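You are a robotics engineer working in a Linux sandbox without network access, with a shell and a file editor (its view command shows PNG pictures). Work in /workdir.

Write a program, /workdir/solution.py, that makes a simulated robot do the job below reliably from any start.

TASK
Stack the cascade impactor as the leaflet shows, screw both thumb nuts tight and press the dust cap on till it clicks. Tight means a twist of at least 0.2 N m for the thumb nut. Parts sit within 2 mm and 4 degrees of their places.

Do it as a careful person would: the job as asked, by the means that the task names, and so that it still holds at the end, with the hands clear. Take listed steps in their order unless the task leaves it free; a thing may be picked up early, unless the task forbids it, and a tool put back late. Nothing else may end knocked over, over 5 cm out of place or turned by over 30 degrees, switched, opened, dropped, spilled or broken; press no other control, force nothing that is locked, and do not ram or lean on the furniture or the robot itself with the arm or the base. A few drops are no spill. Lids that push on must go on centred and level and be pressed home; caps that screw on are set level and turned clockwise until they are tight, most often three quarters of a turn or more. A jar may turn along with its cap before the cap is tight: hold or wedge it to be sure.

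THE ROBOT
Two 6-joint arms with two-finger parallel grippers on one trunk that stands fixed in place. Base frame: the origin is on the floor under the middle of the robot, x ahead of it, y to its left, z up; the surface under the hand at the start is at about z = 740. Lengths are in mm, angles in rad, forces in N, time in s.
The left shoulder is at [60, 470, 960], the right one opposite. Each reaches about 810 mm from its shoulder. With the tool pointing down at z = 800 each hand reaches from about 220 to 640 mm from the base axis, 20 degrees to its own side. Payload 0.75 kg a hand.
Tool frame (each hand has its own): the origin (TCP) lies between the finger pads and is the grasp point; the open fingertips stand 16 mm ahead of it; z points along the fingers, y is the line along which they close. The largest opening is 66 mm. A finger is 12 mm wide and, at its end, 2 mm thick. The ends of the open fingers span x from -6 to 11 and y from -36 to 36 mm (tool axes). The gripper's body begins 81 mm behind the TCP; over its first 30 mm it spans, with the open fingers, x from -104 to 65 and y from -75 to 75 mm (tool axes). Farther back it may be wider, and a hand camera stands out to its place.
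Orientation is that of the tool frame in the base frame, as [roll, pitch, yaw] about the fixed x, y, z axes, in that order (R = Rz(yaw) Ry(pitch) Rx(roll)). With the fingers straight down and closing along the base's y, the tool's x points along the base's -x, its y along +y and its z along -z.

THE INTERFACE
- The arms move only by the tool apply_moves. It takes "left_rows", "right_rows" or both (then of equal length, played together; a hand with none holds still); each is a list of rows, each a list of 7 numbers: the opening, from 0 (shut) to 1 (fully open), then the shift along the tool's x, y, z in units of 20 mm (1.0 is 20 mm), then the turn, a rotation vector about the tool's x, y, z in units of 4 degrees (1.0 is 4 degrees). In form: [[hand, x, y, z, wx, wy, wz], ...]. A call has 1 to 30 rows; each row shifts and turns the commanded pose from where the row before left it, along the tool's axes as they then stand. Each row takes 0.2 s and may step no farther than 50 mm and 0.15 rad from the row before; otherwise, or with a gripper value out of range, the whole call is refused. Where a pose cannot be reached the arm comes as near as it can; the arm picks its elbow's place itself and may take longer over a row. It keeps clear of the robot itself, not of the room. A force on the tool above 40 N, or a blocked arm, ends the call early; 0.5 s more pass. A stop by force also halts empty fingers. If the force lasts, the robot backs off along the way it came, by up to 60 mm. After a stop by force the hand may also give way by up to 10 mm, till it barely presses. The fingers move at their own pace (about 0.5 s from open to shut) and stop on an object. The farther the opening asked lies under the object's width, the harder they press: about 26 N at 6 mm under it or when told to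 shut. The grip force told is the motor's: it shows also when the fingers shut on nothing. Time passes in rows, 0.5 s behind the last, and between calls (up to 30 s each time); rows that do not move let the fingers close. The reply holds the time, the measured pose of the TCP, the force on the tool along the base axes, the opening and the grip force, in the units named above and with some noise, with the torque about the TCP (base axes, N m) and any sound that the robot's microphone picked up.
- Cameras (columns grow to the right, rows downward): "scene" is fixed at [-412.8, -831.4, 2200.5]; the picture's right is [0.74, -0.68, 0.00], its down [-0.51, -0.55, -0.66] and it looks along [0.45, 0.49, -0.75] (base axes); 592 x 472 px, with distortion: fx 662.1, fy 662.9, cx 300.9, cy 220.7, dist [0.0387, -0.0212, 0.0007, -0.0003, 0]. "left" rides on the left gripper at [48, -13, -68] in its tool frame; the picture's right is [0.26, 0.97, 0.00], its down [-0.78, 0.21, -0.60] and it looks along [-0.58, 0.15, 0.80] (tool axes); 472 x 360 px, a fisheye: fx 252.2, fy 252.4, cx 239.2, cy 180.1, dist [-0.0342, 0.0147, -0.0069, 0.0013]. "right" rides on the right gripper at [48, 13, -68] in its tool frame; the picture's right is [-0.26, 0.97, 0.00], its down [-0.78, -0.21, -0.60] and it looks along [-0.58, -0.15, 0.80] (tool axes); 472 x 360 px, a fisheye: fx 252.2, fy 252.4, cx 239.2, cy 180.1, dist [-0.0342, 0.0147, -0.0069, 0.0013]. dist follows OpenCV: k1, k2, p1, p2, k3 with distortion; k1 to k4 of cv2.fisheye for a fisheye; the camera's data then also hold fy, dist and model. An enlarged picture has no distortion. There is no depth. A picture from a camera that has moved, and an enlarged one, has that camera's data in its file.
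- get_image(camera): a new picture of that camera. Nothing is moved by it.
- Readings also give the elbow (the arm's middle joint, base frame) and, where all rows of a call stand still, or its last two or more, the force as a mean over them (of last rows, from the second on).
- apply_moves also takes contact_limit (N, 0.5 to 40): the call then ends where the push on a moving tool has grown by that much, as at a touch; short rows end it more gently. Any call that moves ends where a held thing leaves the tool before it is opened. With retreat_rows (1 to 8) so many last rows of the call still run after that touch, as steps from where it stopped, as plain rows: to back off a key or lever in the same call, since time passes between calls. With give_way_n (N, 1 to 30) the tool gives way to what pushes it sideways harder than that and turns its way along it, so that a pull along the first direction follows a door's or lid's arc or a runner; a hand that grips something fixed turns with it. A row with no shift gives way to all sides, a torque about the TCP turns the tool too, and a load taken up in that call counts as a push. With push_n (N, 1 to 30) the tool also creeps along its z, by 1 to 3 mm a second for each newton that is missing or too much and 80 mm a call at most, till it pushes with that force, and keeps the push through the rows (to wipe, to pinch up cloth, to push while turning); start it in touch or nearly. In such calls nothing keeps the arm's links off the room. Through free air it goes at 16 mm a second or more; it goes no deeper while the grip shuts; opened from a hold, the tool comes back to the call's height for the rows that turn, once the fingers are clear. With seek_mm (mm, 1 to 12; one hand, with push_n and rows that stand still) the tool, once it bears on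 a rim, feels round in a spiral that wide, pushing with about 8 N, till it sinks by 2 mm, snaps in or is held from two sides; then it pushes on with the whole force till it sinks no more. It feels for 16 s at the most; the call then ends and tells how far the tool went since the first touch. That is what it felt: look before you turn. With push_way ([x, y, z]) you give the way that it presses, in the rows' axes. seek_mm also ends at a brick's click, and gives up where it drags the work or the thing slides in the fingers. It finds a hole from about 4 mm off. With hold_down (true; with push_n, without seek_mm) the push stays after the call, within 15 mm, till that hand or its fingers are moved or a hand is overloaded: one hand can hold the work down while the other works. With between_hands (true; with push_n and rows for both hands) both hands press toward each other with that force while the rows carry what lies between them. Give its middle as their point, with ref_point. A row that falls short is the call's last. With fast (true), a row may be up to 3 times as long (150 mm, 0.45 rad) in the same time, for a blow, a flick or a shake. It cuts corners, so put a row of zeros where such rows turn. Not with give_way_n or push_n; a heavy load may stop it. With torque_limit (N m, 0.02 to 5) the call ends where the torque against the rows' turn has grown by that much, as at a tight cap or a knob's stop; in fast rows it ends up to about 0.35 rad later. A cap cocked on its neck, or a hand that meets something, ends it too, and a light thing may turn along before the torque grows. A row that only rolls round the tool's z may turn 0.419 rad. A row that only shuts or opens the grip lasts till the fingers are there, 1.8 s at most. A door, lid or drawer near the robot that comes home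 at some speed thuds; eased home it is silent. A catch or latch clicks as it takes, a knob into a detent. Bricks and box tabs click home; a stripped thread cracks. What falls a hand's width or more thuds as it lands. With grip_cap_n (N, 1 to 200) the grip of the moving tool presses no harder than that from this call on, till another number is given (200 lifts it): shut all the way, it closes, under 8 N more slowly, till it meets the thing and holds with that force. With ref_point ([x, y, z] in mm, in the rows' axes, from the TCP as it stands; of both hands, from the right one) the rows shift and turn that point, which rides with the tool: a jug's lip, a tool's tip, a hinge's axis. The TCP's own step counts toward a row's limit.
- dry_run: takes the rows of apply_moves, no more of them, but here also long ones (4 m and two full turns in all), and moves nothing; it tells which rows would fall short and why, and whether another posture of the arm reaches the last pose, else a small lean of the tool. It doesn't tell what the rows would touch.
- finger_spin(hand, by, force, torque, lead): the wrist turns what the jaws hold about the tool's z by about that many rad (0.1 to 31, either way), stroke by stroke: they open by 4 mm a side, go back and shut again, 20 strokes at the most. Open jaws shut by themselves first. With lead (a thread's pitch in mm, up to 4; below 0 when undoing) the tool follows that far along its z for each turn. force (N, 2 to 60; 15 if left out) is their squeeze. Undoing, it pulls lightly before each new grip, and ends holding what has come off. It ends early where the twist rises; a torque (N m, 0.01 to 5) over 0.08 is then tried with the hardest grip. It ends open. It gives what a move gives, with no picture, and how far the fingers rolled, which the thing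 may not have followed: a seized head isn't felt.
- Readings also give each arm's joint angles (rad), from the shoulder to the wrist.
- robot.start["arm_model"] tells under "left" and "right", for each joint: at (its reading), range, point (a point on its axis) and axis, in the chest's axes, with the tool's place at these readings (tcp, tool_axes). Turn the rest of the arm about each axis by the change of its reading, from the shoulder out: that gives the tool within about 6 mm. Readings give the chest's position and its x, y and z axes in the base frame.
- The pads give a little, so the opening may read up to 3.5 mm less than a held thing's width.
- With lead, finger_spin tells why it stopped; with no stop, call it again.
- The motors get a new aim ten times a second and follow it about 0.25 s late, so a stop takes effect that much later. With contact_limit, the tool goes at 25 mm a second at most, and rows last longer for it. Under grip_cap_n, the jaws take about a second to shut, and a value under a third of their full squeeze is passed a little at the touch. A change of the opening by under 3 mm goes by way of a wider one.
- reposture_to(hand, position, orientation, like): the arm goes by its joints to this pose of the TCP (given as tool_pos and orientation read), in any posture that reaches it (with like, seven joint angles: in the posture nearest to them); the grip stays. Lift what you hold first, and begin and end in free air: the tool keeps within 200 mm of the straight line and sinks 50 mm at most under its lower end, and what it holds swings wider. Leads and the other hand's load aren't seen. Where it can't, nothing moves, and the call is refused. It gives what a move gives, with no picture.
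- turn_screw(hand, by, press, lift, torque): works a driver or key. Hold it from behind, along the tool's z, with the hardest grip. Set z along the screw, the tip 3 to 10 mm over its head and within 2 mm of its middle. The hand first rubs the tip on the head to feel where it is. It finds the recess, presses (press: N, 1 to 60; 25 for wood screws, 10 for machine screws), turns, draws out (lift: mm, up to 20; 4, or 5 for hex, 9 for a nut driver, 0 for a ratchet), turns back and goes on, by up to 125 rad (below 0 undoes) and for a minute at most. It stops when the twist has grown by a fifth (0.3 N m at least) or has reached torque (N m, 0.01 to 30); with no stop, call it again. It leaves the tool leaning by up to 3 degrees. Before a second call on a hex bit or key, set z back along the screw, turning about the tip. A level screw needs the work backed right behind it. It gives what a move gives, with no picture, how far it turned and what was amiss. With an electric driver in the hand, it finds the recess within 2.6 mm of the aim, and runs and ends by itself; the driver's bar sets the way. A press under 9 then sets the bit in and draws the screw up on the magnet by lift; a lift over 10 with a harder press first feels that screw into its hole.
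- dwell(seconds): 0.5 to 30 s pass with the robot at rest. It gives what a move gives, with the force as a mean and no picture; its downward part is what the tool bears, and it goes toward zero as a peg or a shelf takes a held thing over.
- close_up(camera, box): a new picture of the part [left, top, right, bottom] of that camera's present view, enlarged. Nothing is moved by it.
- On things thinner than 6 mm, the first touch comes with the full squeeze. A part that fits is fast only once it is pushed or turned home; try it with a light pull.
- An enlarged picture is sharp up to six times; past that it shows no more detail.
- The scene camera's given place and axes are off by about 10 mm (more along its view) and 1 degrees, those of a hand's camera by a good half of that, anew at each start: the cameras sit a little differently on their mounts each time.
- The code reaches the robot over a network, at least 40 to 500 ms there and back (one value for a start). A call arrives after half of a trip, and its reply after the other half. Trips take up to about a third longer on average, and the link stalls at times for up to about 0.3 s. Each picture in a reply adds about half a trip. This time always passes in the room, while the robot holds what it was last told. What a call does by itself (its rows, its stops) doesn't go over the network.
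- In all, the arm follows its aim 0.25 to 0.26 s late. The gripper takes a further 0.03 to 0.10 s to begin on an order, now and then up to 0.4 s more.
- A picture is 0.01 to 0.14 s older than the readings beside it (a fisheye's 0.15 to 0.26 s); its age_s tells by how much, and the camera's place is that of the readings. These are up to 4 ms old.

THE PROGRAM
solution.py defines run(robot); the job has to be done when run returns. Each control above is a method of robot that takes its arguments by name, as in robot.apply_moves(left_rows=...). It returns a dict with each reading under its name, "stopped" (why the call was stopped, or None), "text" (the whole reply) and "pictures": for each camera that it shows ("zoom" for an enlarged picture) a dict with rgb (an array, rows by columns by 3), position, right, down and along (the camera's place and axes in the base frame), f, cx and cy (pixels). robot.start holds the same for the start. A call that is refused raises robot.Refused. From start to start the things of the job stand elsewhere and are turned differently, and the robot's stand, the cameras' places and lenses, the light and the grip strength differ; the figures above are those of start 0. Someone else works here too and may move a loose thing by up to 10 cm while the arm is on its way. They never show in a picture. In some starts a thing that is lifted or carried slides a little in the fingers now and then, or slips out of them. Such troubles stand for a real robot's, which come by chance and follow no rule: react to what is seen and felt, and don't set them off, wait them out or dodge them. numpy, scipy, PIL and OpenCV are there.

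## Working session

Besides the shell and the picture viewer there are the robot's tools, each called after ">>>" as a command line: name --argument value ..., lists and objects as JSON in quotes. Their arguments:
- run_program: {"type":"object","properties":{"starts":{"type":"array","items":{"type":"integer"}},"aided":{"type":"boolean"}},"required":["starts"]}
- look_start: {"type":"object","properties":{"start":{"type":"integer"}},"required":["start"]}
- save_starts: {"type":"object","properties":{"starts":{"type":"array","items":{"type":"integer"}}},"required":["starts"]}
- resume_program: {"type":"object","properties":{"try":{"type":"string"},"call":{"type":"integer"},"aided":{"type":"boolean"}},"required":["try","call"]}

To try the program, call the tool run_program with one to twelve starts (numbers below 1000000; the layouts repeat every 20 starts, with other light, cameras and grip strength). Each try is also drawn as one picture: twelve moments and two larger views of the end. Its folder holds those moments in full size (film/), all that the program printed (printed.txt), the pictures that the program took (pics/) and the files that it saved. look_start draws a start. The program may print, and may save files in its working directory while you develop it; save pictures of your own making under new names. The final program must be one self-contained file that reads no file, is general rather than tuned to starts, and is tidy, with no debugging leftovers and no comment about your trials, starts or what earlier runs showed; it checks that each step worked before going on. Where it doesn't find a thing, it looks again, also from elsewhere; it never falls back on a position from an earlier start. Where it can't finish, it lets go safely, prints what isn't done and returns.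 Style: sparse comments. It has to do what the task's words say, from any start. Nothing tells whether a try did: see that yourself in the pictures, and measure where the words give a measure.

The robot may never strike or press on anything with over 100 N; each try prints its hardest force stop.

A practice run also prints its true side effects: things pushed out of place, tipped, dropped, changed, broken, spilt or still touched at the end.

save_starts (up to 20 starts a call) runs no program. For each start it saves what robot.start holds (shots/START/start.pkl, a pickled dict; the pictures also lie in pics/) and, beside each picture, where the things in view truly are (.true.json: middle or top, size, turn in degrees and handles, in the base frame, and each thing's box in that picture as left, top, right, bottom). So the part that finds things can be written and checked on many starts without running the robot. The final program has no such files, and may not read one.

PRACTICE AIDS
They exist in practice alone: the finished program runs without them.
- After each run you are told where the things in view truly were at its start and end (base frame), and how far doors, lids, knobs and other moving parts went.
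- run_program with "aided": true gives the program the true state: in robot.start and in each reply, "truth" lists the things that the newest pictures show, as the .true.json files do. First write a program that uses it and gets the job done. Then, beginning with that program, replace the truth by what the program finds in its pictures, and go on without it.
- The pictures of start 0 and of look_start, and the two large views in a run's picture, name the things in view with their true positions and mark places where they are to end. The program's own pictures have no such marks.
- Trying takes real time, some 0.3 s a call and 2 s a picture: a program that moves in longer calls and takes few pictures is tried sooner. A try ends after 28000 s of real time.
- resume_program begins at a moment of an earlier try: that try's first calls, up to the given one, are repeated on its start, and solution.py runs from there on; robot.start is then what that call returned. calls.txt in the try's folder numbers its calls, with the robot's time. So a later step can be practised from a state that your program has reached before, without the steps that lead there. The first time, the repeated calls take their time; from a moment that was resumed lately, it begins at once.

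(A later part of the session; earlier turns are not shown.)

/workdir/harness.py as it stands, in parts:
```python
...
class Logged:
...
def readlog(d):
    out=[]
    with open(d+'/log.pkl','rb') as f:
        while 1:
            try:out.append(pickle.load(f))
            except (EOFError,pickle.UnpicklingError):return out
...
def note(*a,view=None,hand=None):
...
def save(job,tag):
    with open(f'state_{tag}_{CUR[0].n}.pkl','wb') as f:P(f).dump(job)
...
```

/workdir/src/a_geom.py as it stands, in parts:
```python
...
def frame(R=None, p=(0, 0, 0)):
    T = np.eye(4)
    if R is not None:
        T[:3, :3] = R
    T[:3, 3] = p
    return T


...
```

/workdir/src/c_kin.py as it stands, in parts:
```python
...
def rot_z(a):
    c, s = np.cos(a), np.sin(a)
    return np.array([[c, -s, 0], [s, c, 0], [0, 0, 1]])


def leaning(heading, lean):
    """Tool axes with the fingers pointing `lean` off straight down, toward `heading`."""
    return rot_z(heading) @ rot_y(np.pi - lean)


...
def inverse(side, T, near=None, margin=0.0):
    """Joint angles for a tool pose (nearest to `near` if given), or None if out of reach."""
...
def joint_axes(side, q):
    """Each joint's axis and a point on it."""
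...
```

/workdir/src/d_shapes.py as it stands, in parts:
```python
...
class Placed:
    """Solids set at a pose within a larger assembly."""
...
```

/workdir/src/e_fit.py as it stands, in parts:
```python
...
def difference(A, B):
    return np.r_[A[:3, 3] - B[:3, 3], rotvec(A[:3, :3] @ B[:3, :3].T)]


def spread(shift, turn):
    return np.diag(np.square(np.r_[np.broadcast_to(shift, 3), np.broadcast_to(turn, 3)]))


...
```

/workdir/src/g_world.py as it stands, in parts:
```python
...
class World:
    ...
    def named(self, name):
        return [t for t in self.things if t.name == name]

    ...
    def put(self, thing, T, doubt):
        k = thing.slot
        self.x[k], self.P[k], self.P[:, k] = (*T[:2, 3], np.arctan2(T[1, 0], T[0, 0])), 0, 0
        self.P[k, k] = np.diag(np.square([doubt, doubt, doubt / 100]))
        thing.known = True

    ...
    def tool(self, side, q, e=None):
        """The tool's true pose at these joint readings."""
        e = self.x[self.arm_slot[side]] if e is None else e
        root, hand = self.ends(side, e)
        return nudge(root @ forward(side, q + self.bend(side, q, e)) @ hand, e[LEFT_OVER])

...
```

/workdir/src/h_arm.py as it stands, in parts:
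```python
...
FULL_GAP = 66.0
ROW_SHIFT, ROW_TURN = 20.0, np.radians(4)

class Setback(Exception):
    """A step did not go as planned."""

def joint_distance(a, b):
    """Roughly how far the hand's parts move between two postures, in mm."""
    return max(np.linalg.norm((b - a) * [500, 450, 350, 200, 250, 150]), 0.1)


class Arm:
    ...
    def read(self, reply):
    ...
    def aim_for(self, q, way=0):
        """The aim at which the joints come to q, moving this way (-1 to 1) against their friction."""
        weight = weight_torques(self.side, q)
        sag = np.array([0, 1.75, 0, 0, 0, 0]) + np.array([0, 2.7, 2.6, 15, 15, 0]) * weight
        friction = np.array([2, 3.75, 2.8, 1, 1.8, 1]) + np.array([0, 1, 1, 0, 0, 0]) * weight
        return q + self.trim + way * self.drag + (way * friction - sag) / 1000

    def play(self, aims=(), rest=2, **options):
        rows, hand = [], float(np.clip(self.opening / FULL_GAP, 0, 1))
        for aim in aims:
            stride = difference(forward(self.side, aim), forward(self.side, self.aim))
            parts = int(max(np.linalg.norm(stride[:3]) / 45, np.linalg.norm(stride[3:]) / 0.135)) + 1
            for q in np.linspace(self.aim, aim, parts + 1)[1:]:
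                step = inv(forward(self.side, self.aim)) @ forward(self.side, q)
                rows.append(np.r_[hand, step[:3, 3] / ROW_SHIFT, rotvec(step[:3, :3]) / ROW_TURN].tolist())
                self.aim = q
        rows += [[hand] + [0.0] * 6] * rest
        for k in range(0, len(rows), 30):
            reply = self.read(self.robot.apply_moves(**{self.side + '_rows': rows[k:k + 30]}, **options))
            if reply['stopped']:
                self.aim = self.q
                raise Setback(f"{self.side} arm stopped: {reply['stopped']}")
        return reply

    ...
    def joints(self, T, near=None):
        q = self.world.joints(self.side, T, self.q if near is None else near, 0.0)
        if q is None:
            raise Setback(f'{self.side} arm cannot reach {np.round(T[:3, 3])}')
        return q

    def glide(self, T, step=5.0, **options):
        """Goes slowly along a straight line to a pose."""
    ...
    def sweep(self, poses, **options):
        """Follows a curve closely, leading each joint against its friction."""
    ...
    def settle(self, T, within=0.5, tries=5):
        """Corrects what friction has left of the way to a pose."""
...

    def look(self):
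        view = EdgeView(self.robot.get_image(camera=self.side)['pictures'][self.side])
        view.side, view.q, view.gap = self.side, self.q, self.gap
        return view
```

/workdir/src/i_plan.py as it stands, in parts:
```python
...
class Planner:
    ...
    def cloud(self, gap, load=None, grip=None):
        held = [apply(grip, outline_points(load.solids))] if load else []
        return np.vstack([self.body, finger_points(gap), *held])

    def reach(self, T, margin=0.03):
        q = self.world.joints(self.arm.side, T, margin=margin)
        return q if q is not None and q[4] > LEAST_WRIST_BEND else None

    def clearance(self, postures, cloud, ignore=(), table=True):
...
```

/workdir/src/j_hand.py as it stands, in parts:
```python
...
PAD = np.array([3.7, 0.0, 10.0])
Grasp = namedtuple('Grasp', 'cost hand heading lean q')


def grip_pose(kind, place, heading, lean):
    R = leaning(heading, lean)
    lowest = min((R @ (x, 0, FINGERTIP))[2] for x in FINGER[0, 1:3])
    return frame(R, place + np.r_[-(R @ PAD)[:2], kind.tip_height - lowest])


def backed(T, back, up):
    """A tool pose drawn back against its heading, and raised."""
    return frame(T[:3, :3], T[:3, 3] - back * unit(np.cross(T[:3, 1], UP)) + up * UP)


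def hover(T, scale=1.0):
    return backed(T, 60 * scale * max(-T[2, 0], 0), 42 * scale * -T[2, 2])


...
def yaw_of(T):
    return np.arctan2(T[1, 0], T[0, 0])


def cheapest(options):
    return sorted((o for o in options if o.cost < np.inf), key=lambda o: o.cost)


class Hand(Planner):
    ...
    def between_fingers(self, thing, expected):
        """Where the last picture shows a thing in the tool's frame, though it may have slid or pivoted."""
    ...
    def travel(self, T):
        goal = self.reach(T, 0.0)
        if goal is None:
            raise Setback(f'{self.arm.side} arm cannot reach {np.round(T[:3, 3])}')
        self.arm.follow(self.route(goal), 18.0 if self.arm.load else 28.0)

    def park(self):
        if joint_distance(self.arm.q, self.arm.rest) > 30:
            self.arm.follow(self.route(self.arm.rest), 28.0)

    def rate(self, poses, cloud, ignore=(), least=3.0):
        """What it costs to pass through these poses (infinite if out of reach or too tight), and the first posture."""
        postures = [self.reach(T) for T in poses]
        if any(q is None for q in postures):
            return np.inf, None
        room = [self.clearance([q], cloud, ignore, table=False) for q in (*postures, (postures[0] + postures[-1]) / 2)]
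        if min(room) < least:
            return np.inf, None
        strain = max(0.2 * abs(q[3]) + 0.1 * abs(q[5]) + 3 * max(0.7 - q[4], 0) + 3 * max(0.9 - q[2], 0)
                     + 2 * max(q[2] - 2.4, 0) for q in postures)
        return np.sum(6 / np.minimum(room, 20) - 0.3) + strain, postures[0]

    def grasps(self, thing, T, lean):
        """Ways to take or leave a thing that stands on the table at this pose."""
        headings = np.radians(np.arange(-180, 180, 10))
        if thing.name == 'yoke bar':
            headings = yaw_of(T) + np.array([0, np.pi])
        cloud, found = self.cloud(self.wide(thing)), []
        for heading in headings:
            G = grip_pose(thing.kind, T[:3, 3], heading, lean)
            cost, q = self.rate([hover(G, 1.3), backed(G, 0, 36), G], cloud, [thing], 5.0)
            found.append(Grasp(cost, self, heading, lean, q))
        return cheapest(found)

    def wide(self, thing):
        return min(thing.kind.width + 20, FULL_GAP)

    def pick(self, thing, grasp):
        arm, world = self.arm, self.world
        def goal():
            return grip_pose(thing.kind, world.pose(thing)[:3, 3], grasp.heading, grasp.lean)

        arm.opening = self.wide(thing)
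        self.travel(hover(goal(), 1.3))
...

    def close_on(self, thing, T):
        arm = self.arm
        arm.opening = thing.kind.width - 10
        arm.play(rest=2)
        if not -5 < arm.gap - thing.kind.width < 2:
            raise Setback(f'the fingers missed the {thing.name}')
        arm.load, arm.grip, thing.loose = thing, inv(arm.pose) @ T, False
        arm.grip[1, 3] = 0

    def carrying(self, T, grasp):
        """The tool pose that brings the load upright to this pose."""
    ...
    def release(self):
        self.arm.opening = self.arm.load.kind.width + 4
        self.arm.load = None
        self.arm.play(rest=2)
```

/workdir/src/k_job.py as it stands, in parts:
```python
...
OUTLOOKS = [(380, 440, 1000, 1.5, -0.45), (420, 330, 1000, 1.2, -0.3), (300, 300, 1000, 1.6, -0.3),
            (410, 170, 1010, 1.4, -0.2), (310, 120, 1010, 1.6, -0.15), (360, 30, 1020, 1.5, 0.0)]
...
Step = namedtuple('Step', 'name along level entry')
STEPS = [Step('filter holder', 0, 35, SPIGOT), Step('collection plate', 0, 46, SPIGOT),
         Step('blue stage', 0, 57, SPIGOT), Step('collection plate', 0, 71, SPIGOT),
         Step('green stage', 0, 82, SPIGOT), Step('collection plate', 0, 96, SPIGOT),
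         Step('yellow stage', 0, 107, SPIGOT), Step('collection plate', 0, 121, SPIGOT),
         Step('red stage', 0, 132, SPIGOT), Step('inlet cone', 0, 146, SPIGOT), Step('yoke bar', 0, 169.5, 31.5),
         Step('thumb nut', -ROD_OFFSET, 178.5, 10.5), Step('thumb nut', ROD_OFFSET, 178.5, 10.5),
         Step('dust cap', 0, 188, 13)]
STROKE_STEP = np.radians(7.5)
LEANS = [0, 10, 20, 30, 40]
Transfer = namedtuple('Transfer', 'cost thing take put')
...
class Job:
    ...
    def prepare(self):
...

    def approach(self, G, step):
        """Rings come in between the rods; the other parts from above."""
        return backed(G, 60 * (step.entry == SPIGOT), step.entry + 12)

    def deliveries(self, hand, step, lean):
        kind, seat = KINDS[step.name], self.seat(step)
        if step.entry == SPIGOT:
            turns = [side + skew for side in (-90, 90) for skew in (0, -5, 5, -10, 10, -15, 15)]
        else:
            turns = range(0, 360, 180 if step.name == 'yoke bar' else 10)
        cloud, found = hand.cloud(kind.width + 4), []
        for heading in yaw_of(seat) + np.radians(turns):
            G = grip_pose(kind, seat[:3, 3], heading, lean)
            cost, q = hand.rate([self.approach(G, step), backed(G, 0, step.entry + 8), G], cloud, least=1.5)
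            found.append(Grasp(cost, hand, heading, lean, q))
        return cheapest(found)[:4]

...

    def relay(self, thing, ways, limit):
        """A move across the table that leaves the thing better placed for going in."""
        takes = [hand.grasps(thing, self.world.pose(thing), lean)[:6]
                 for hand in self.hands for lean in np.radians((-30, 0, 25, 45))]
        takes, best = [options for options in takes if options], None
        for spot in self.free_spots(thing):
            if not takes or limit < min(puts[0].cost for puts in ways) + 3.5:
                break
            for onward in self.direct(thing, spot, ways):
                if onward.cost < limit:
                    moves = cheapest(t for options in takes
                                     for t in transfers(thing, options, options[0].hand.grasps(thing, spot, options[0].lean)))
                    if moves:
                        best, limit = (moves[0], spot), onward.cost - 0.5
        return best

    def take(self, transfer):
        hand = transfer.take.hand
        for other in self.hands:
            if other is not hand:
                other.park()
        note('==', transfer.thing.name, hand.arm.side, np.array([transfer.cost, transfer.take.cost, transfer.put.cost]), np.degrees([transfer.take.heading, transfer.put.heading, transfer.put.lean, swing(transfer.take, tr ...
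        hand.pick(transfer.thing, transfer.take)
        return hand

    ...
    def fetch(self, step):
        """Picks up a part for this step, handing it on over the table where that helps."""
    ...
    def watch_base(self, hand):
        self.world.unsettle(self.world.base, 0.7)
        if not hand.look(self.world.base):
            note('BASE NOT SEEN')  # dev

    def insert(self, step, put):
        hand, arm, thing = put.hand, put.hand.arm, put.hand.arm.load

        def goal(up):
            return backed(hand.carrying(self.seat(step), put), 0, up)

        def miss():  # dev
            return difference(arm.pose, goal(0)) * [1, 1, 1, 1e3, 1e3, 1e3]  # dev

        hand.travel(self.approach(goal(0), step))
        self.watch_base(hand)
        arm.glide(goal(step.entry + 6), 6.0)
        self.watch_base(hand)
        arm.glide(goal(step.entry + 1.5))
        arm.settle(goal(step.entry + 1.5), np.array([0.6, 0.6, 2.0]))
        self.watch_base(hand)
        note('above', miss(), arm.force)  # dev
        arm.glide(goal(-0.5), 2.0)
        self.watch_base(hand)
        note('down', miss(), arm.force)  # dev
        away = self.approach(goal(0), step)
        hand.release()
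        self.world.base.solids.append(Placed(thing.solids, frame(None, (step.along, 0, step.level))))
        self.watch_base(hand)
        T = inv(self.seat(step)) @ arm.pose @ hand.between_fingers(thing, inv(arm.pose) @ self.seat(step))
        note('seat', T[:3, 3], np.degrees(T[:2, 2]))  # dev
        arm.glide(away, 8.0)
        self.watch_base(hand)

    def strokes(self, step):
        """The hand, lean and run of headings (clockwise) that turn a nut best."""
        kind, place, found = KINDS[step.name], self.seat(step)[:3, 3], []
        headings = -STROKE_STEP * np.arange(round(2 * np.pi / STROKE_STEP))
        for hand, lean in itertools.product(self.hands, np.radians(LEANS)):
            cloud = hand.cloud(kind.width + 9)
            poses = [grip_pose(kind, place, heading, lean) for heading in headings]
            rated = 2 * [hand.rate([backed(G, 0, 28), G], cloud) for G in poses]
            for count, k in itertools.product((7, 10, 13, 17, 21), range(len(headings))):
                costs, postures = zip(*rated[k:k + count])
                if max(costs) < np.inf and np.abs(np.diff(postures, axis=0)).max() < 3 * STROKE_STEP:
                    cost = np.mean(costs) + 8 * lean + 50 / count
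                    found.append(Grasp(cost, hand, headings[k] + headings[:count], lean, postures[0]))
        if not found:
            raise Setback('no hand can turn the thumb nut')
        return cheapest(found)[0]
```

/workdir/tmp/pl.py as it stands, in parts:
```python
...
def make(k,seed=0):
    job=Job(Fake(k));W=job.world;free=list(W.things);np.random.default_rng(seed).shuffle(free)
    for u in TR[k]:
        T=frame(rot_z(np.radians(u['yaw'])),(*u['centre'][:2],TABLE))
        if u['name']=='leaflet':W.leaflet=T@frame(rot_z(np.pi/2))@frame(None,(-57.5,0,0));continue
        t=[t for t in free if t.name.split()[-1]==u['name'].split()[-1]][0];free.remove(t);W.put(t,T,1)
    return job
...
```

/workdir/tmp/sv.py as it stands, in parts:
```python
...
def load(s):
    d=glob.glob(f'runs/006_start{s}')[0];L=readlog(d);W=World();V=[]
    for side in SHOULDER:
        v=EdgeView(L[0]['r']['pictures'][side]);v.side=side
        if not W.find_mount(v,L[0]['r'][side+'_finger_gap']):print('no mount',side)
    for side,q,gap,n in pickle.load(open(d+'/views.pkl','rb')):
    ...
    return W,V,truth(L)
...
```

>>> resume_program --try "015_start9" --call 575 --aided true

```text
start 9: the program crashed; ended at 1142 s after 51 calls; force stops 0; side effects: ci nut1 is still touched; picture: runs/016_start9/film.png
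truly, at the start (base frame, mm): impactor base middle [403.0, -23.0, 834.0], turned 99.0 degrees; filter holder middle [418.0, -409.0, 748.0], turned -99.0 degrees; collection plate middle [301.0, -298.0, 748.0], turned -72.0 degrees; jet stage middle [505.0, 287.0, 749.0], turned -154.0 degrees; collection plate middle [450.0, 178.0, 748.0], turned 16.0 degrees; jet stage middle [307.0, -205.0, 749.0], turned -166.0 degrees; collection plate middle [395.0, 99.0, 748.0], turned -94.0 degrees; jet stage middle [377.0, 266.0, 749.0], turned -59.0 degrees; collection plate middle [281.0, 32.0, 748.0], turned -119.0 degrees; jet stage middle [387.0, -221.0, 749.0], turned 3.0 degrees; inlet cone middle [471.0, -196.0, 767.0], turned 5.0 degrees; yoke bar middle [288.0, -85.0, 744.0], turned -122.0 degrees; thumb nut middle [387.0, -322.0, 747.0], turned 166.0 degrees; thumb nut middle [463.0, -268.0, 747.0], turned 116.0 degrees; dust cap middle [436.0, -140.0, 748.0], turned -169.0 degrees; leaflet middle [583.0, -30.0, 888.0], turned -90.0 degrees
truly, at the end (base frame, mm): impactor base middle [409.0, -25.0, 834.0], turned 110.0 degrees; filter holder middle [410.0, -25.0, 783.0], turned 11.0 degrees; collection plate middle [411.0, -23.0, 843.0], turned 30.0 degrees; jet stage middle [410.0, -24.0, 806.0], turned -174.0 degrees; collection plate middle [410.0, -25.0, 794.0], turned 15.0 degrees; jet stage middle [411.0, -23.0, 831.0], turned -64.0 degrees; collection plate middle [411.0, -24.0, 819.0], turned -73.0 degrees; jet stage middle [411.0, -24.0, 856.0], turned -98.0 degrees; collection plate middle [410.0, -24.0, 868.0], turned -118.0 degrees; jet stage middle [410.0, -24.0, 881.0], turned 54.0 degrees; inlet cone middle [410.0, -24.0, 913.0], turned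 40.0 degrees; yoke bar middle [409.0, -25.0, 913.0], turned -70.0 degrees; thumb nut middle [387.0, -322.0, 747.0], turned 166.0 degrees; thumb nut middle [425.0, -70.0, 925.0], turned -166.0 degrees; dust cap middle [436.0, -140.0, 748.0], turned -169.0 degrees; leaflet middle [583.0, -30.0, 888.0], turned -90.0 degrees
Traceback (most recent call last):
  File "solution.py", line 25, in run
    steps('ccw',0,-np.r_[1:8,8:70:6]);steps('cw',0,np.arange(3,90,3))
    ~~~~~^^^^^^^^^^^^^^^^^^^^^^^^^^^^
  File "solution.py", line 18, in steps
    r=arm.play([arm.aim_for(arm.joints(G(h0-np.radians(a))))],rest=0)
                            ~~~~~~~~~~^^^^^^^^^^^^^^^^^^^^^
  File "/workdir/src/h_arm.py", line 88, in joints
    raise Setback(f'{self.side} arm cannot reach {np.round(T[:3, 3])}')
h_arm.Setback: right arm cannot reach [423. -73. 941.]
```

```bash
cd /workdir && grep -vE " (look|load) " runs/016_start9/out.txt | cut -c1-700
```

```text
14 open 1.2:0.06:156 3.1:0.09:156 5.1:0.08:156 7.1:0.07:156 9.2:0.07:156 11.4:0.08:156
31 cw -0.7:0.39:156 -0.2:0.47:156 0.4:0.49:156 1.0:0.48:156 2.2:0.55:156 2.8:0.55:155 4.0:0.57:155 5.3:0.52:155 6.7:0.43:155 7.6:0.42:155 8.7:0.47:154
```

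```bash
cd /workdir
python - <<'E'
from harness import *
for r in ('014','015','016'):
    print(r,{str(d['r'].get('heard')) for d in readlog(f'runs/{r}_start9')})
print({str(d['r'].get('heard')) for d in readlog(f'runs/012_start8')})
s=open('src/h_arm.py').read()
s=s.replace('''def joint_distance''','''class Stopped(Setback):
    """The robot ended a move early."""


def joint_distance''')
s=s.replace('''raise Setback(f"{self.side} arm stopped''','''raise Stopped(f"{self.side} arm stopped''')
s=s.replace('''ROW_SHIFT, ROW_TURN''','''COMPLIANCE = np.array([3, 2.7, 2.6, 15, 15, 30]) / 1000
ROW_SHIFT, ROW_TURN''',1)
s=s.replace('''        sag = np.array([0, 1.75, 0, 0, 0, 0]) + np.array([0, 2.7, 2.6, 15, 15, 0]) * weight
''','''        sag = COMPLIANCE * weight + [0, 0.00175, 0, 0, 0, 0]
''').replace("way * self.drag + (way * friction - sag) / 1000","way * (self.drag + friction / 1000) - sag")
s=s.replace('''    def look(self):''','''    def press(self, q, point, force):
        """Loads the soft joints so that the hand, staying at q, pushes straight down at this point."""
        axes, points = joint_axes(self.side, q)
        torques = (np.cross(point - points, -force * UP) * axes).sum(1) / 1000
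        return self.play(np.linspace(self.aim, self.aim_for(q) + COMPLIANCE * torques, 4)[1:], rest=0)

    def look(self):''')
open('src/h_arm.py','w').write(s)

s=open('src/k_job.py').read()
s=s.replace("Step('yoke bar', 0, 169.5, 31.5)","Step('yoke bar', 0, 169, 32)").replace("178.5, 10.5","178, 11")
i=s.index('    def insert(');j=s.index('    def strokes(')
s=s[:i]+'''    def sight(self, hand, solids):
        """The base's pose as these of its parts alone show it in the last picture; they have some play."""
        view, base = hand.view, self.world.base
        view.pose, T = hand.arm.pose @ self.world.mount[view.side], self.world.pose(base)
        view.blockers = view.carried + [([s for s in base.solids if s not in solids], inv(view.pose) @ T)]
        fit = view.fit(solids, T, spread((1.5, 1.5, 0.1), (0.0005, 0.0005, 0.01)), widths=(4, 3, 2, 1.5, 1, 1))
        note('sight', round(fit.match, 2), round(fit.shown, 2), difference(fit.pose, T) * [1, 1, 1, 1e3, 1e3, 1e3])  # dev
        return fit.pose if fit.match > 0.4 and fit.shown > 0.1 else T

    def lower(self, put, seat, start, end):
        """Lines the load up just above `start` and lowers it to `end`; tells how high above the seat it stays."""
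        hand, arm = put.hand, put.hand.arm
        G = hand.carrying(seat, put)
        arm.glide(backed(G, 0, start + 2))
        arm.settle(backed(G, 0, start + 2), np.array([0.6, 0.6, 2.0]))
        note('above', difference(arm.pose, G) * [1, 1, 1, 1e3, 1e3, 1e3], arm.force)  # dev
        arm.glide(backed(G, 0, end), 2.0)
        note('down', difference(arm.pose, G) * [1, 1, 1, 1e3, 1e3, 1e3], arm.force)  # dev
        return (arm.pose @ arm.grip)[2, 3] - seat[2, 3]

    def stack(self, step, put):
        hand, arm = put.hand, put.hand.arm
        hand.travel(self.approach(hand.carrying(self.seat(step), put), step, hand))
        self.watch_base(hand)
        for _ in range(4):
            arm.glide(backed(hand.carrying(self.seat(step), put), 0, step.entry + 6), 6.0)
            self.watch_base(hand)
            if self.lower(put, self.seat(step), step.entry, -1) < step.entry - 1.3:
                return
        raise Setback(f'the {step.name} does not go in')

    def slip_over(self, step, put, pegs):
        """Brings the load down over pegs: (solids, height at which the load meets them, how far it must go on)."""
        hand, arm = put.hand, put.hand.arm
        offset = frame(None, (step.along, 0, step.level))
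        hand.travel(self.approach(hand.carrying(self.seat(step), put), step, hand))
        for _ in range(4):
            self.watch_base(hand)
            seats = [self.sight(hand, solids) @ offset for solids, _, _ in pegs]
            arm.glide(backed(hand.carrying(seats[0], put), 0, step.entry + 7))
            if all(self.lower(put, seat, top, top - depth - 4.5) < top - depth for seat, (_, top, depth) in zip(seats, pegs)):
                return seats[-1]
            G = hand.carrying(seats[0], put)
            arm.glide(backed(G, 0, step.entry + 8), 3.0)
            arm.glide(self.approach(G, step, hand))
        raise Setback(f'the {step.name} does not go on')

    def press_cap(self, hand):
        arm = hand.arm
        q, point = arm.q, (arm.pose @ arm.grip)[:3, 3]
        for force in range(4, 60, 4):
            reply = arm.press(q, point, force)
            note('press', force, arm.force, arm.pose[:3, 3] - self.world.tool(arm.side, q)[:3, 3], reply.get('heard'))  # dev
            if 'click' in str(reply.get('heard')) or arm.force[2] > 30:
                break
        arm.press(arm.q, point, 0)

    def insert(self, step, put):
        hand, arm, thing = put.hand, put.hand.arm, put.hand.arm.load
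        tube = self.world.base.solids[13:14]
        if step.name == 'yoke bar':
            seat = self.slip_over(step, put, [(tube, step.entry, 3), (RODS, ROD_TOP - step.level, 3)])
            arm.glide(backed(hand.carrying(seat, put), 0, 1), 3.0)
        elif step.name == 'thumb nut':
            self.slip_over(step, put, [([RODS[step.along > 0]], step.entry, 2.5)])
        elif step.name == 'dust cap':
            self.slip_over(step, put, [(tube, step.entry, 2)])
            self.press_cap(hand)
        else:
            self.stack(step, put)
        away = backed(hand.carrying(self.seat(step), put), 60 * (step.entry == SPIGOT), step.entry + 14)
        held = arm.grip
        hand.release()
        self.watch_base(hand)
        T = inv(self.seat(step)) @ arm.pose @ hand.between_fingers(thing, held)
        note('seat', T[:3, 3], np.degrees(T[:2, 2]))  # dev
        arm.glide(away, 8.0)
        if step.name == 'thumb nut':
            self.screw(step, thing)
        self.world.base.solids.append(Placed(thing.solids, frame(None, (step.along, 0, step.level))))

    def screw(self, step, nut):
        plan = self.strokes(step)
        hand, arm, headings = plan.hand, plan.hand.arm, plan.heading
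        note('screw', arm.side, np.degrees([plan.lean, headings[0], headings[-1]]))  # dev
        self.make_room(hand)
        place = home = self.seat(step)[:3, 3] + 7 * UP

        def pose(heading, up=0.0):
            return grip_pose(nut.kind, place + up * UP, heading, plan.lean)

        def find():
            self.watch_base(hand)
            seen = (arm.pose @ hand.between_fingers(nut, inv(arm.pose) @ frame(None, place)))[:3, 3]
            note('nut', seen - self.seat(step)[:3, 3], seen - home)  # dev
            # Aim a little toward where the nut first stood, or the loose base wanders with the strokes.
            return seen + np.clip(0.3 * (home - seen), -1, 1) * [1, 1, 0]

        arm.opening = nut.kind.width + 9
        hand.travel(pose(headings[0], 22))
        place = find()
        arm.glide(pose(headings[0]))
        for _ in range(int(18 * np.pi / np.ptp(headings)) + 6):
            place = find()
            height = place[2] - self.seat(step)[2, 3]
            arm.settle(pose(headings[0]), np.array([0.8, 0.8, 1.5]), 2)
            hand.squeeze(nut)
            snug = hand.turn([pose(h, (h - headings[0]) * THREAD_LEAD) for h in headings[1:]], height < 1.6)
            hand.loosen(nut)
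            start = headings[0] - (headings[0] + 0.5 - heading_of(arm.pose)) % (2 * np.pi) + 0.5
            arm.sweep([pose(h) for h in np.linspace(start, headings[0], int((headings[0] - start) / STROKE_STEP) + 3)])
            if snug:
                place = find()
                arm.settle(pose(headings[0]), np.array([0.7, 0.7, 1.5]), 3)
                twist = hand.wring(nut, [pose(headings[0] - a) for a in np.radians(np.arange(2, 30, 1.5))])
                if twist > TIGHT and height < 1.6:
                    arm.glide(backed(arm.pose, 0, 28))
                    return
                arm.glide(pose(headings[0]))
        raise Setback('the thumb nut does not get tight')

'''+s[j:]
s=s.replace('''    def take(self, transfer):
        hand = transfer.take.hand
        for other in self.hands:
            if other is not hand:
                other.park()
''','''    def make_room(self, hand):
        for other in self.hands:
            if other is not hand:
                other.park()

    def take(self, transfer):
        hand = transfer.take.hand
        self.make_room(hand)
''')
s=s.replace('''    def approach(self, G, step):
        """Rings come in between the rods; the other parts from above."""
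        return backed(G, 60 * (step.entry == SPIGOT), step.entry + 12)
''','''    def approach(self, G, step, hand):
        """Rings come in between the rods; other parts wait to one side, where they do not hide their place."""
        if step.entry == SPIGOT:
            return backed(G, 60, step.entry + 12)
        return backed(G, 0, step.entry + 14) @ frame(None, (0, -25 * -hand.arm.outward, 0))
''').replace("-25 * -hand.arm.outward","25 * hand.arm.outward").replace("self.approach(G, step),","self.approach(G, step, hand),")
s=s.replace("STROKE_STEP = np.radians(7.5)\n","STROKE_STEP, THREAD_LEAD = np.radians(7.5), 1.25 / (2 * np.pi)\n")
open('src/k_job.py','w').write(s)

s=open('src/j_hand.py').read()
s=s.replace('''def cheapest''','''def heading_of(T):
    return np.arctan2(-T[0, 1], T[1, 1])


def cheapest''')
s=s.replace("Grasp = named","TIGHT = 0.24\nGrasp = named")
s=s.replace('''    def close_on(self, thing, T):
        arm = self.arm
        arm.opening = thing.kind.width - 10
        arm.play(rest=2)
        if not -5 < arm.gap - thing.kind.width < 2:
            raise Setback(f'the fingers missed the {thing.name}')
''','''    def squeeze(self, thing):
        self.arm.opening = thing.kind.width - 10
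        self.arm.play()
        if not -5 < self.arm.gap - thing.kind.width < 2:
            raise Setback(f'the fingers missed the {thing.name}')

    def loosen(self, thing, room=9.0):
        self.arm.opening = thing.kind.width + room
        self.arm.play()

    def turn(self, poses, warily):
        """One stroke on a nut; tells whether it met resistance."""
        try:
            for part in np.array_split(poses, len(poses) // 4 if warily else 1):
                self.arm.sweep(part, torque_limit=0.25)
                note('turned', self.arm.force, self.arm.torque * 100)  # dev
                if warily and self.arm.torque[2] > 0.18:
                    return True
        except Stopped as stop:
            note('STOP', str(stop)[:90], self.arm.torque * 100)  # dev
            return True
        return False

    def wring(self, thing, poses):
        """Turns in small steps, at first empty to feel the wrist's own friction; gives the twist reached beyond that."""
        arm, felt = self.arm, []
        for T in poses:
            if len(felt) == 3:
                self.squeeze(thing)
            arm.play([arm.aim_for(arm.joints(T))], rest=0)
            felt.append(arm.torque[2])
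            twists = np.sort(felt)[-2:] - max(np.mean(felt[:3][-2:]), 0.06)
            if twists[0] > TIGHT + 0.08:
                break
        note('wring', np.array(felt) * 100)  # dev
        self.loosen(thing)
        return twists[0]

    def close_on(self, thing, T):
        arm = self.arm
        self.squeeze(thing)
''')
s=s.replace('''        self.arm.opening = self.arm.load.kind.width + 4
        self.arm.load = None
        self.arm.play(rest=2)
''','''        thing, self.arm.load = self.arm.load, None
        self.loosen(thing, 4.0)
''')
open('src/j_hand.py','w').write(s)
E
cat > solution.py <<'E'
import sys,glob;sys.path[:0]=['/workdir/src','/workdir']
from harness import *
from k_job import *
def run(robot):
    robot=Logged(robot);job=Job(robot);job.prepare();save(job,0)
    for k,step in enumerate(STEPS):
        job.insert(step,job.fetch(step));save(job,k+1)
E
cd src && python -c "import k_job"
```

```text
014 {'None'}
015 {'None'}
016 {'None'}
{'None', 'thud'}
```

>>> run_program --starts '[8,6]' --aided true

```text
start 8: the program crashed; ended at 537 s after 253 calls; force stops 0; side effects: none; picture: runs/017_start8/film.png
truly, at the start (base frame, mm): impactor base middle [415.0, -28.0, 834.0], turned 101.0 degrees; filter holder middle [582.0, -263.0, 748.0], turned -49.0 degrees; collection plate middle [482.0, -192.0, 748.0], turned -89.0 degrees; jet stage middle [554.0, 347.0, 749.0], turned -34.0 degrees; collection plate middle [457.0, 369.0, 748.0], turned 92.0 degrees; jet stage middle [328.0, -238.0, 749.0], turned 82.0 degrees; collection plate middle [368.0, 131.0, 748.0], turned 20.0 degrees; jet stage middle [333.0, 300.0, 749.0], turned -100.0 degrees; collection plate middle [284.0, 121.0, 748.0], turned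 151.0 degrees; jet stage middle [409.0, -191.0, 749.0], turned 157.0 degrees; inlet cone middle [482.0, 193.0, 767.0], turned -89.0 degrees; yoke bar middle [302.0, 2.0, 744.0], turned -106.0 degrees; thumb nut middle [253.0, -321.0, 747.0], turned -164.0 degrees; thumb nut middle [335.0, -144.0, 747.0], turned 68.0 degrees; dust cap middle [457.0, -386.0, 748.0], turned 154.0 degrees; leaflet middle [583.0, 20.0, 888.0], turned -90.0 degrees
truly, at the end (base frame, mm): impactor base middle [413.0, -27.0, 834.0], turned 100.0 degrees; filter holder middle [413.0, -27.0, 783.0], turned -49.0 degrees; collection plate middle [413.0, -27.0, 843.0], turned -68.0 degrees; jet stage middle [413.0, -27.0, 806.0], turned -45.0 degrees; collection plate middle [413.0, -28.0, 794.0], turned 31.0 degrees; jet stage middle [413.0, -27.0, 831.0], turned 153.0 degrees; collection plate middle [413.0, -27.0, 819.0], turned -11.0 degrees; jet stage middle [413.0, -27.0, 856.0], turned -170.0 degrees; collection plate middle [413.0, -28.0, 868.0], turned 80.0 degrees; jet stage middle [413.0, -28.0, 881.0], turned -172.0 degrees; inlet cone middle [413.0, -28.0, 913.0], turned -110.0 degrees; yoke bar middle [302.0, 2.0, 744.0], turned -106.0 degrees; thumb nut middle [253.0, -321.0, 747.0], turned -164.0 degrees; thumb nut middle [335.0, -144.0, 747.0], turned 68.0 degrees; dust cap middle [457.0, -386.0, 748.0], turned 154.0 degrees; leaflet middle [583.0, 20.0, 888.0], turned -90.0 degrees
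Traceback (most recent call last):
  File "solution.py", line 7, in run
    job.insert(step,job.fetch(step));save(job,k+1)
                    ~~~~~~~~~^^^^^^
  File "/workdir/src/k_job.py", line 151, in fetch
    raise Setback(f'no way to bring the {step.name} to its place')
h_arm.Setback: no way to bring the yoke bar to its place

start 6: the program crashed; ended at 77 s after 30 calls; force stops 0; side effects: none; picture: runs/017_start6/film.png
truly, at the start (base frame, mm): impactor base middle [506.0, 61.0, 834.0], turned 169.0 degrees; filter holder middle [459.0, -369.0, 748.0], turned 17.0 degrees; collection plate middle [495.0, -170.0, 748.0], turned 101.0 degrees; jet stage middle [680.0, 280.0, 749.0], turned 151.0 degrees; collection plate middle [568.0, 311.0, 748.0], turned 113.0 degrees; jet stage middle [363.0, -210.0, 749.0], turned 31.0 degrees; collection plate middle [381.0, 124.0, 748.0], turned -76.0 degrees; jet stage middle [502.0, 224.0, 749.0], turned -63.0 degrees; collection plate middle [378.0, 230.0, 748.0], turned 175.0 degrees; jet stage middle [360.0, -380.0, 749.0], turned 11.0 degrees; inlet cone middle [424.0, 310.0, 767.0], turned -102.0 degrees; yoke bar middle [391.0, 15.0, 744.0], turned -88.0 degrees; thumb nut middle [489.0, -280.0, 747.0], turned -106.0 degrees; thumb nut middle [587.0, -351.0, 747.0], turned -54.0 degrees; dust cap middle [578.0, -119.0, 748.0], turned 103.0 degrees; leaflet middle [683.0, -13.0, 888.0], turned -91.0 degrees
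truly, at the end (base frame, mm): impactor base middle [506.0, 61.0, 834.0], turned 169.0 degrees; filter holder middle [428.0, -281.0, 748.0], turned 10.0 degrees; collection plate middle [495.0, -170.0, 748.0], turned 101.0 degrees; jet stage middle [680.0, 280.0, 749.0], turned 151.0 degrees; collection plate middle [568.0, 311.0, 748.0], turned 113.0 degrees; jet stage middle [363.0, -210.0, 749.0], turned 31.0 degrees; collection plate middle [381.0, 124.0, 748.0], turned -76.0 degrees; jet stage middle [502.0, 224.0, 749.0], turned -63.0 degrees; collection plate middle [378.0, 230.0, 748.0], turned 175.0 degrees; jet stage middle [360.0, -380.0, 749.0], turned 11.0 degrees; inlet cone middle [424.0, 310.0, 767.0], turned -102.0 degrees; yoke bar middle [391.0, 15.0, 744.0], turned -88.0 degrees; thumb nut middle [489.0, -280.0, 747.0], turned -106.0 degrees; thumb nut middle [587.0, -351.0, 747.0], turned -54.0 degrees; dust cap middle [578.0, -119.0, 748.0], turned 103.0 degrees; head stand middle [335.0, 720.0, 788.0], turned 0.0 degrees
Traceback (most recent call last):
  File "solution.py", line 7, in run
    job.insert(step,job.fetch(step));save(job,k+1)
                    ~~~~~~~~~^^^^^^
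  File "/workdir/src/k_job.py", line 152, in fetch
    self.take(plans[0])
    ~~~~~~~~~^^^^^^^^^^
  File "/workdir/src/k_job.py", line 122, in take
    hand.pick(transfer.thing, transfer.take)
    ~~~~~~~~~^^^^^^^^^^^^^^^^^^^^^^^^^^^^^^^
  File "/workdir/src/j_hand.py", line 114, in pick
    raise Setback(f'the {thing.name} is not where it was')
h_arm.Setback: the filter holder is not where it was
```

```bash
cd /workdir
cat > tmp/q.py <<'E'
import sys;sys.path.insert(0,'/workdir/tmp')
from pl import *
Ls=(-45,-30,-15,0,15,30,45)
for k in (3,7,8):
    job=make(k);W=job.world
    for step in STEPS[:10]:
        t=[t for t in W.named(step.name) if t.loose][0];t.loose=False
        W.base.solids.append(Placed(t.solids,frame(None,(step.along,0,step.level))))
    t=W.named('yoke bar')[0]
    print(k,W.x[t.slot],W.x[W.base.slot],'take',[[len(h.grasps(t,W.pose(t),np.radians(l))) for l in Ls] for h in job.hands],'put',[[len(job.deliveries(h,STEPS[10],np.radians(l))) for l in Ls] for h in job.hands])
    for h in job.hands:
      for s in (0,np.pi):
        o=[]
        for l in Ls:
            G=grip_pose(t.kind,W.pose(t)[:3,3],yaw_of(W.pose(t))+s,np.radians(l));qs=[h.reach(T) for T in (hover(G,1.3),backed(G,0,36),G)]
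            o.append('/'.join('-' if q is None else '%.0f'%h.clearance([q],h.cloud(46),[t],False) for q in qs))
        print('  ',h.arm.side,*o)
E
export OMP_NUM_THREADS=1; python tmp/q.py; ls runs/017_start8/state_10*
```

```text
3 [254.   -51.    -1.48] [434.   -97.    -1.57] take [[0, 0, 0, 0, 0, 0, 0], [0, 0, 0, 0, 0, 0, 0]] put [[0, 0, 0, 0, 0, 0, 0], [0, 0, 0, 0, 0, 0, 0]]
   left -/-/- -/-/- -/-/- 28/23/-1 22/18/-3 16/6/-5 -7/-/-
   left -/-/- 14/3/- 23/16/-4 27/23/-2 -/-/- -/-/- -/-/-
   right 6/5/4 15/6/3 30/16/1 28/23/-1 22/18/-3 16/6/-5 -/-/-
   right -/-/- 14/3/-6 23/16/-4 27/23/-2 32/18/0 20/8/2 10/6/4
7 [252.    95.    -1.62] [422.    72.    -0.16] take [[0, 0, 0, 0, 0, 0, 0], [0, 0, 0, 0, 0, 0, 0]] put [[0, 0, 0, 0, 0, 0, 0], [0, 0, 0, 0, 0, 0, 0]]
   left -6/-6/-7 14/3/-6 22/16/-4 26/22/-3 28/18/-2 18/6/- 4/1/0
   left 2/1/0 14/3/- 27/16/-2 27/22/-3 22/18/-4 18/6/-5 -/-5/-7
   right -/-/- 14/3/-6 22/16/-4 26/22/-3 -/-/- -/-/- -/-/-
   right -/-/- -/-/- -/-/- 27/-/- 22/18/-4 18/6/-5 -/-/-
8 [302.     2.    -1.85] [415.   -28.     1.76] take [[1, 1, 2, 2, 2, 1, 1], [0, 0, 2, 2, 2, 0, 0]] put [[0, 0, 0, 0, 0, 0, 0], [0, 0, 0, 0, 0, 0, 0]]
   left -/-/- -/-/- 17/17/17 16/16/16 13/13/13 17/13/13 35/13/13
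   left 13/13/9 13/13/13 13/13/13 16/16/16 21/16/16 -/-/- -/-/-
   right -/-/- -/-/- 17/17/17 16/16/16 13/13/13 -/-/- -/-/-
   right -/-/- -/-/- 13/13/13 16/16/16 21/16/16 -/-/- -/-/-
runs/017_start8/state_10_253.pkl
```

```bash
cd /workdir && python - <<'E'
s=open('src/j_hand.py').read()
s=s.replace("'cost hand heading lean q')","'cost hand heading lean q roll', defaults=[0.0])")
s=s.replace('''def grip_pose(kind, place, heading, lean):
    R = leaning(heading, lean)
    lowest = min((R @ (x, 0, FINGERTIP))[2] for x in FINGER[0, 1:3])
    return frame(R, place + np.r_[-(R @ PAD)[:2], kind.tip_height - lowest])
''','''def wide(kind):
    return min(kind.width + 16, FULL_GAP)


def grip_pose(kind, place, heading, lean, roll=0.0):
    R = rot(roll * rot_z(heading)[0:3, 0]) @ leaning(heading, lean)
    lowest = min((R @ (x, 0, FINGERTIP))[2] for x in FINGER[0, 1:3])
    height = max(kind.tip_height, 1 + wide(kind) / 2 * abs(roll))
    return frame(R, place + np.r_[-(R @ PAD)[:2], height - lowest])
'''.replace('0:3',':3'))
s=s.replace('''    def wide(self, thing):
        return min(thing.kind.width + 20, FULL_GAP)

''','').replace("self.wide(thing)","wide(thing.kind)")
s=s.replace("(postures[0] + postures[-1]) / 2","(postures[0] + postures[1]) / 2")
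s=s.replace("def grasps(self, thing, T, lean):","def grasps(self, thing, T, lean, rolls=(0,)):")
s=s.replace('''        for heading in headings:
            G = grip_pose(thing.kind, T[:3, 3], heading, lean)
            cost, q = self.rate([hover(G, 1.3), backed(G, 0, 36), G], cloud, [thing], 5.0)
            found.append(Grasp(cost, self, heading, lean, q))''','''        for heading, roll in itertools.product(headings, rolls):
            G = grip_pose(thing.kind, T[:3, 3], heading, lean, roll)
            cost, q = self.rate([hover(G, 1.3), G, backed(G, 0, 36)], cloud, [thing], 4.0)
            found.append(Grasp(cost + 30 * abs(roll), self, heading, lean, q, roll))''')
s=s.replace("[:3, 3], grasp.heading, grasp.lean)\n\n        arm.opening","[:3, 3], grasp.heading, grasp.lean, grasp.roll)\n\n        arm.opening")
s=s.replace('''        arm.grip[1, 3] = 0
''','''        arm.grip[:3, :3] = rot(np.cross(arm.grip[:3, 2], arm.grip[:3, 2] * [1, 0, 1])) @ arm.grip[:3, :3]
        arm.grip[1, 3] = 0
''')
open('src/j_hand.py','w').write(s)
s=open('src/k_job.py').read()
s=s.replace('''        takes = [hand.grasps(thing, self.world.pose(thing), lean)[:6]
                 for hand in self.hands for lean in np.radians((-30, 0, 25, 45))]
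        takes, best = [options for options in takes if options], None
''','''        takes, best = self.ways_off(thing), None
''')
s=s.replace('''    def relay(''','''    def ways_off(self, thing):
        for leans, rolls in (((-30, 0, 25, 45), [0]), (range(-40, 51, 10), [0, -0.11, 0.11])):
            found = [hand.grasps(thing, self.world.pose(thing), lean, rolls)[:6]
                     for hand in self.hands for lean in np.radians(leans)]
            if any(found):
                return sorted((takes for takes in found if takes), key=lambda takes: takes[0].cost)[:6]
        return []

    def relay(''')
open('src/k_job.py','w').write(s)
E
export OMP_NUM_THREADS=1; (python tmp/pl.py 0 1 2 3 4 5 6 7 8 9 > tmp/o1.txt 2>&1 & python tmp/pl.py 10 11 12 13 14 15 16 17 18 19 > tmp/o2.txt 2>&1; wait); cat tmp/o1.txt tmp/o2.txt | awk '{o=$1; for(i=2;i<=NF;i++) if($i ~ /FAIL/ || i==NF-4 || i==NF) o=o" "$i; print o}' | paste - -
cat > tmp/q.py <<'E'
import sys;sys.path.insert(0,'/workdir/tmp')
from pl import *
for k in range(20):
    job=make(k);o=[]
    for h in job.hands:
        a=h.arm;Q=[a.q,a.rest]+[inverse(a.side, frame(leaning(-hd*a.outward, l), (x, y*a.outward, z))) for x,y,z,hd,l in OUTLOOKS]+[a.rest]
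        o.append([int(min(99,h.clearance(np.linspace(p,q,12),h.cloud(66)))) for p,q in zip(Q,Q[1:])])
    print(k,int(job.world.leaflet[0,3]),[x[0] for x in o],[min(x[1:]) for x in o],end='; ')
E
python tmp/q.py
```

```text
0 L45:9/3/s21 18	1 R0:5/2/s0 14
2 [14>l4]L0:4/3/s0 13	3 [inf>r5]R0:3/2/s0 18
4 R30:6/4/s2 7	5 R45:9/3/s22 8
6 [inf>l1]L15:5/4/s0 8	7 [inf>l6]L0:4/2/s0 10
8 R0:5/4/s0 10	9 R0:6/3/s0 14
10 R15:4/3/s0 8	11 R0:5/3/s0 12
12 R15:5/3/s2 11	13 L15:5/3/s2 FAIL7 15
14 L15:3/2/s0 15	15 L45:6/3/s4 11
16 R30:4/3/s1 16	17 R30:6/3/s6 8
18 L45:5/4/s1 6	19 L45:6/3/s4 9
0 517 [99, 99] [81, 99]; 1 525 [99, 99] [99, 69]; 2 475 [99, 51] [63, 65]; 3 528 [99, 99] [99, 68]; 4 625 [99, 99] [99, 99]; 5 582 [99, 99] [99, 99]; 6 625 [99, 99] [99, 99]; 7 516 [66, 99] [73, 99]; 8 525 [99, 99] [99, 96]; 9 525 [70, 99] [99, 90]; 10 566 [99, 99] [99, 80]; 11 525 [99, 99] [99, 90]; 12 525 [99, 99] [99, 99]; 13 525 [99, 79] [91, 99]; 14 525 [99, 99] [78, 99]; 15 576 [99, 99] [99, 99]; 16 561 [99, 99] [99, 66]; 17 582 [99, 99] [99, 99]; 18 625 [99, 99] [99, 99]; 19 575 [99, 99] [99, 99]; 
```

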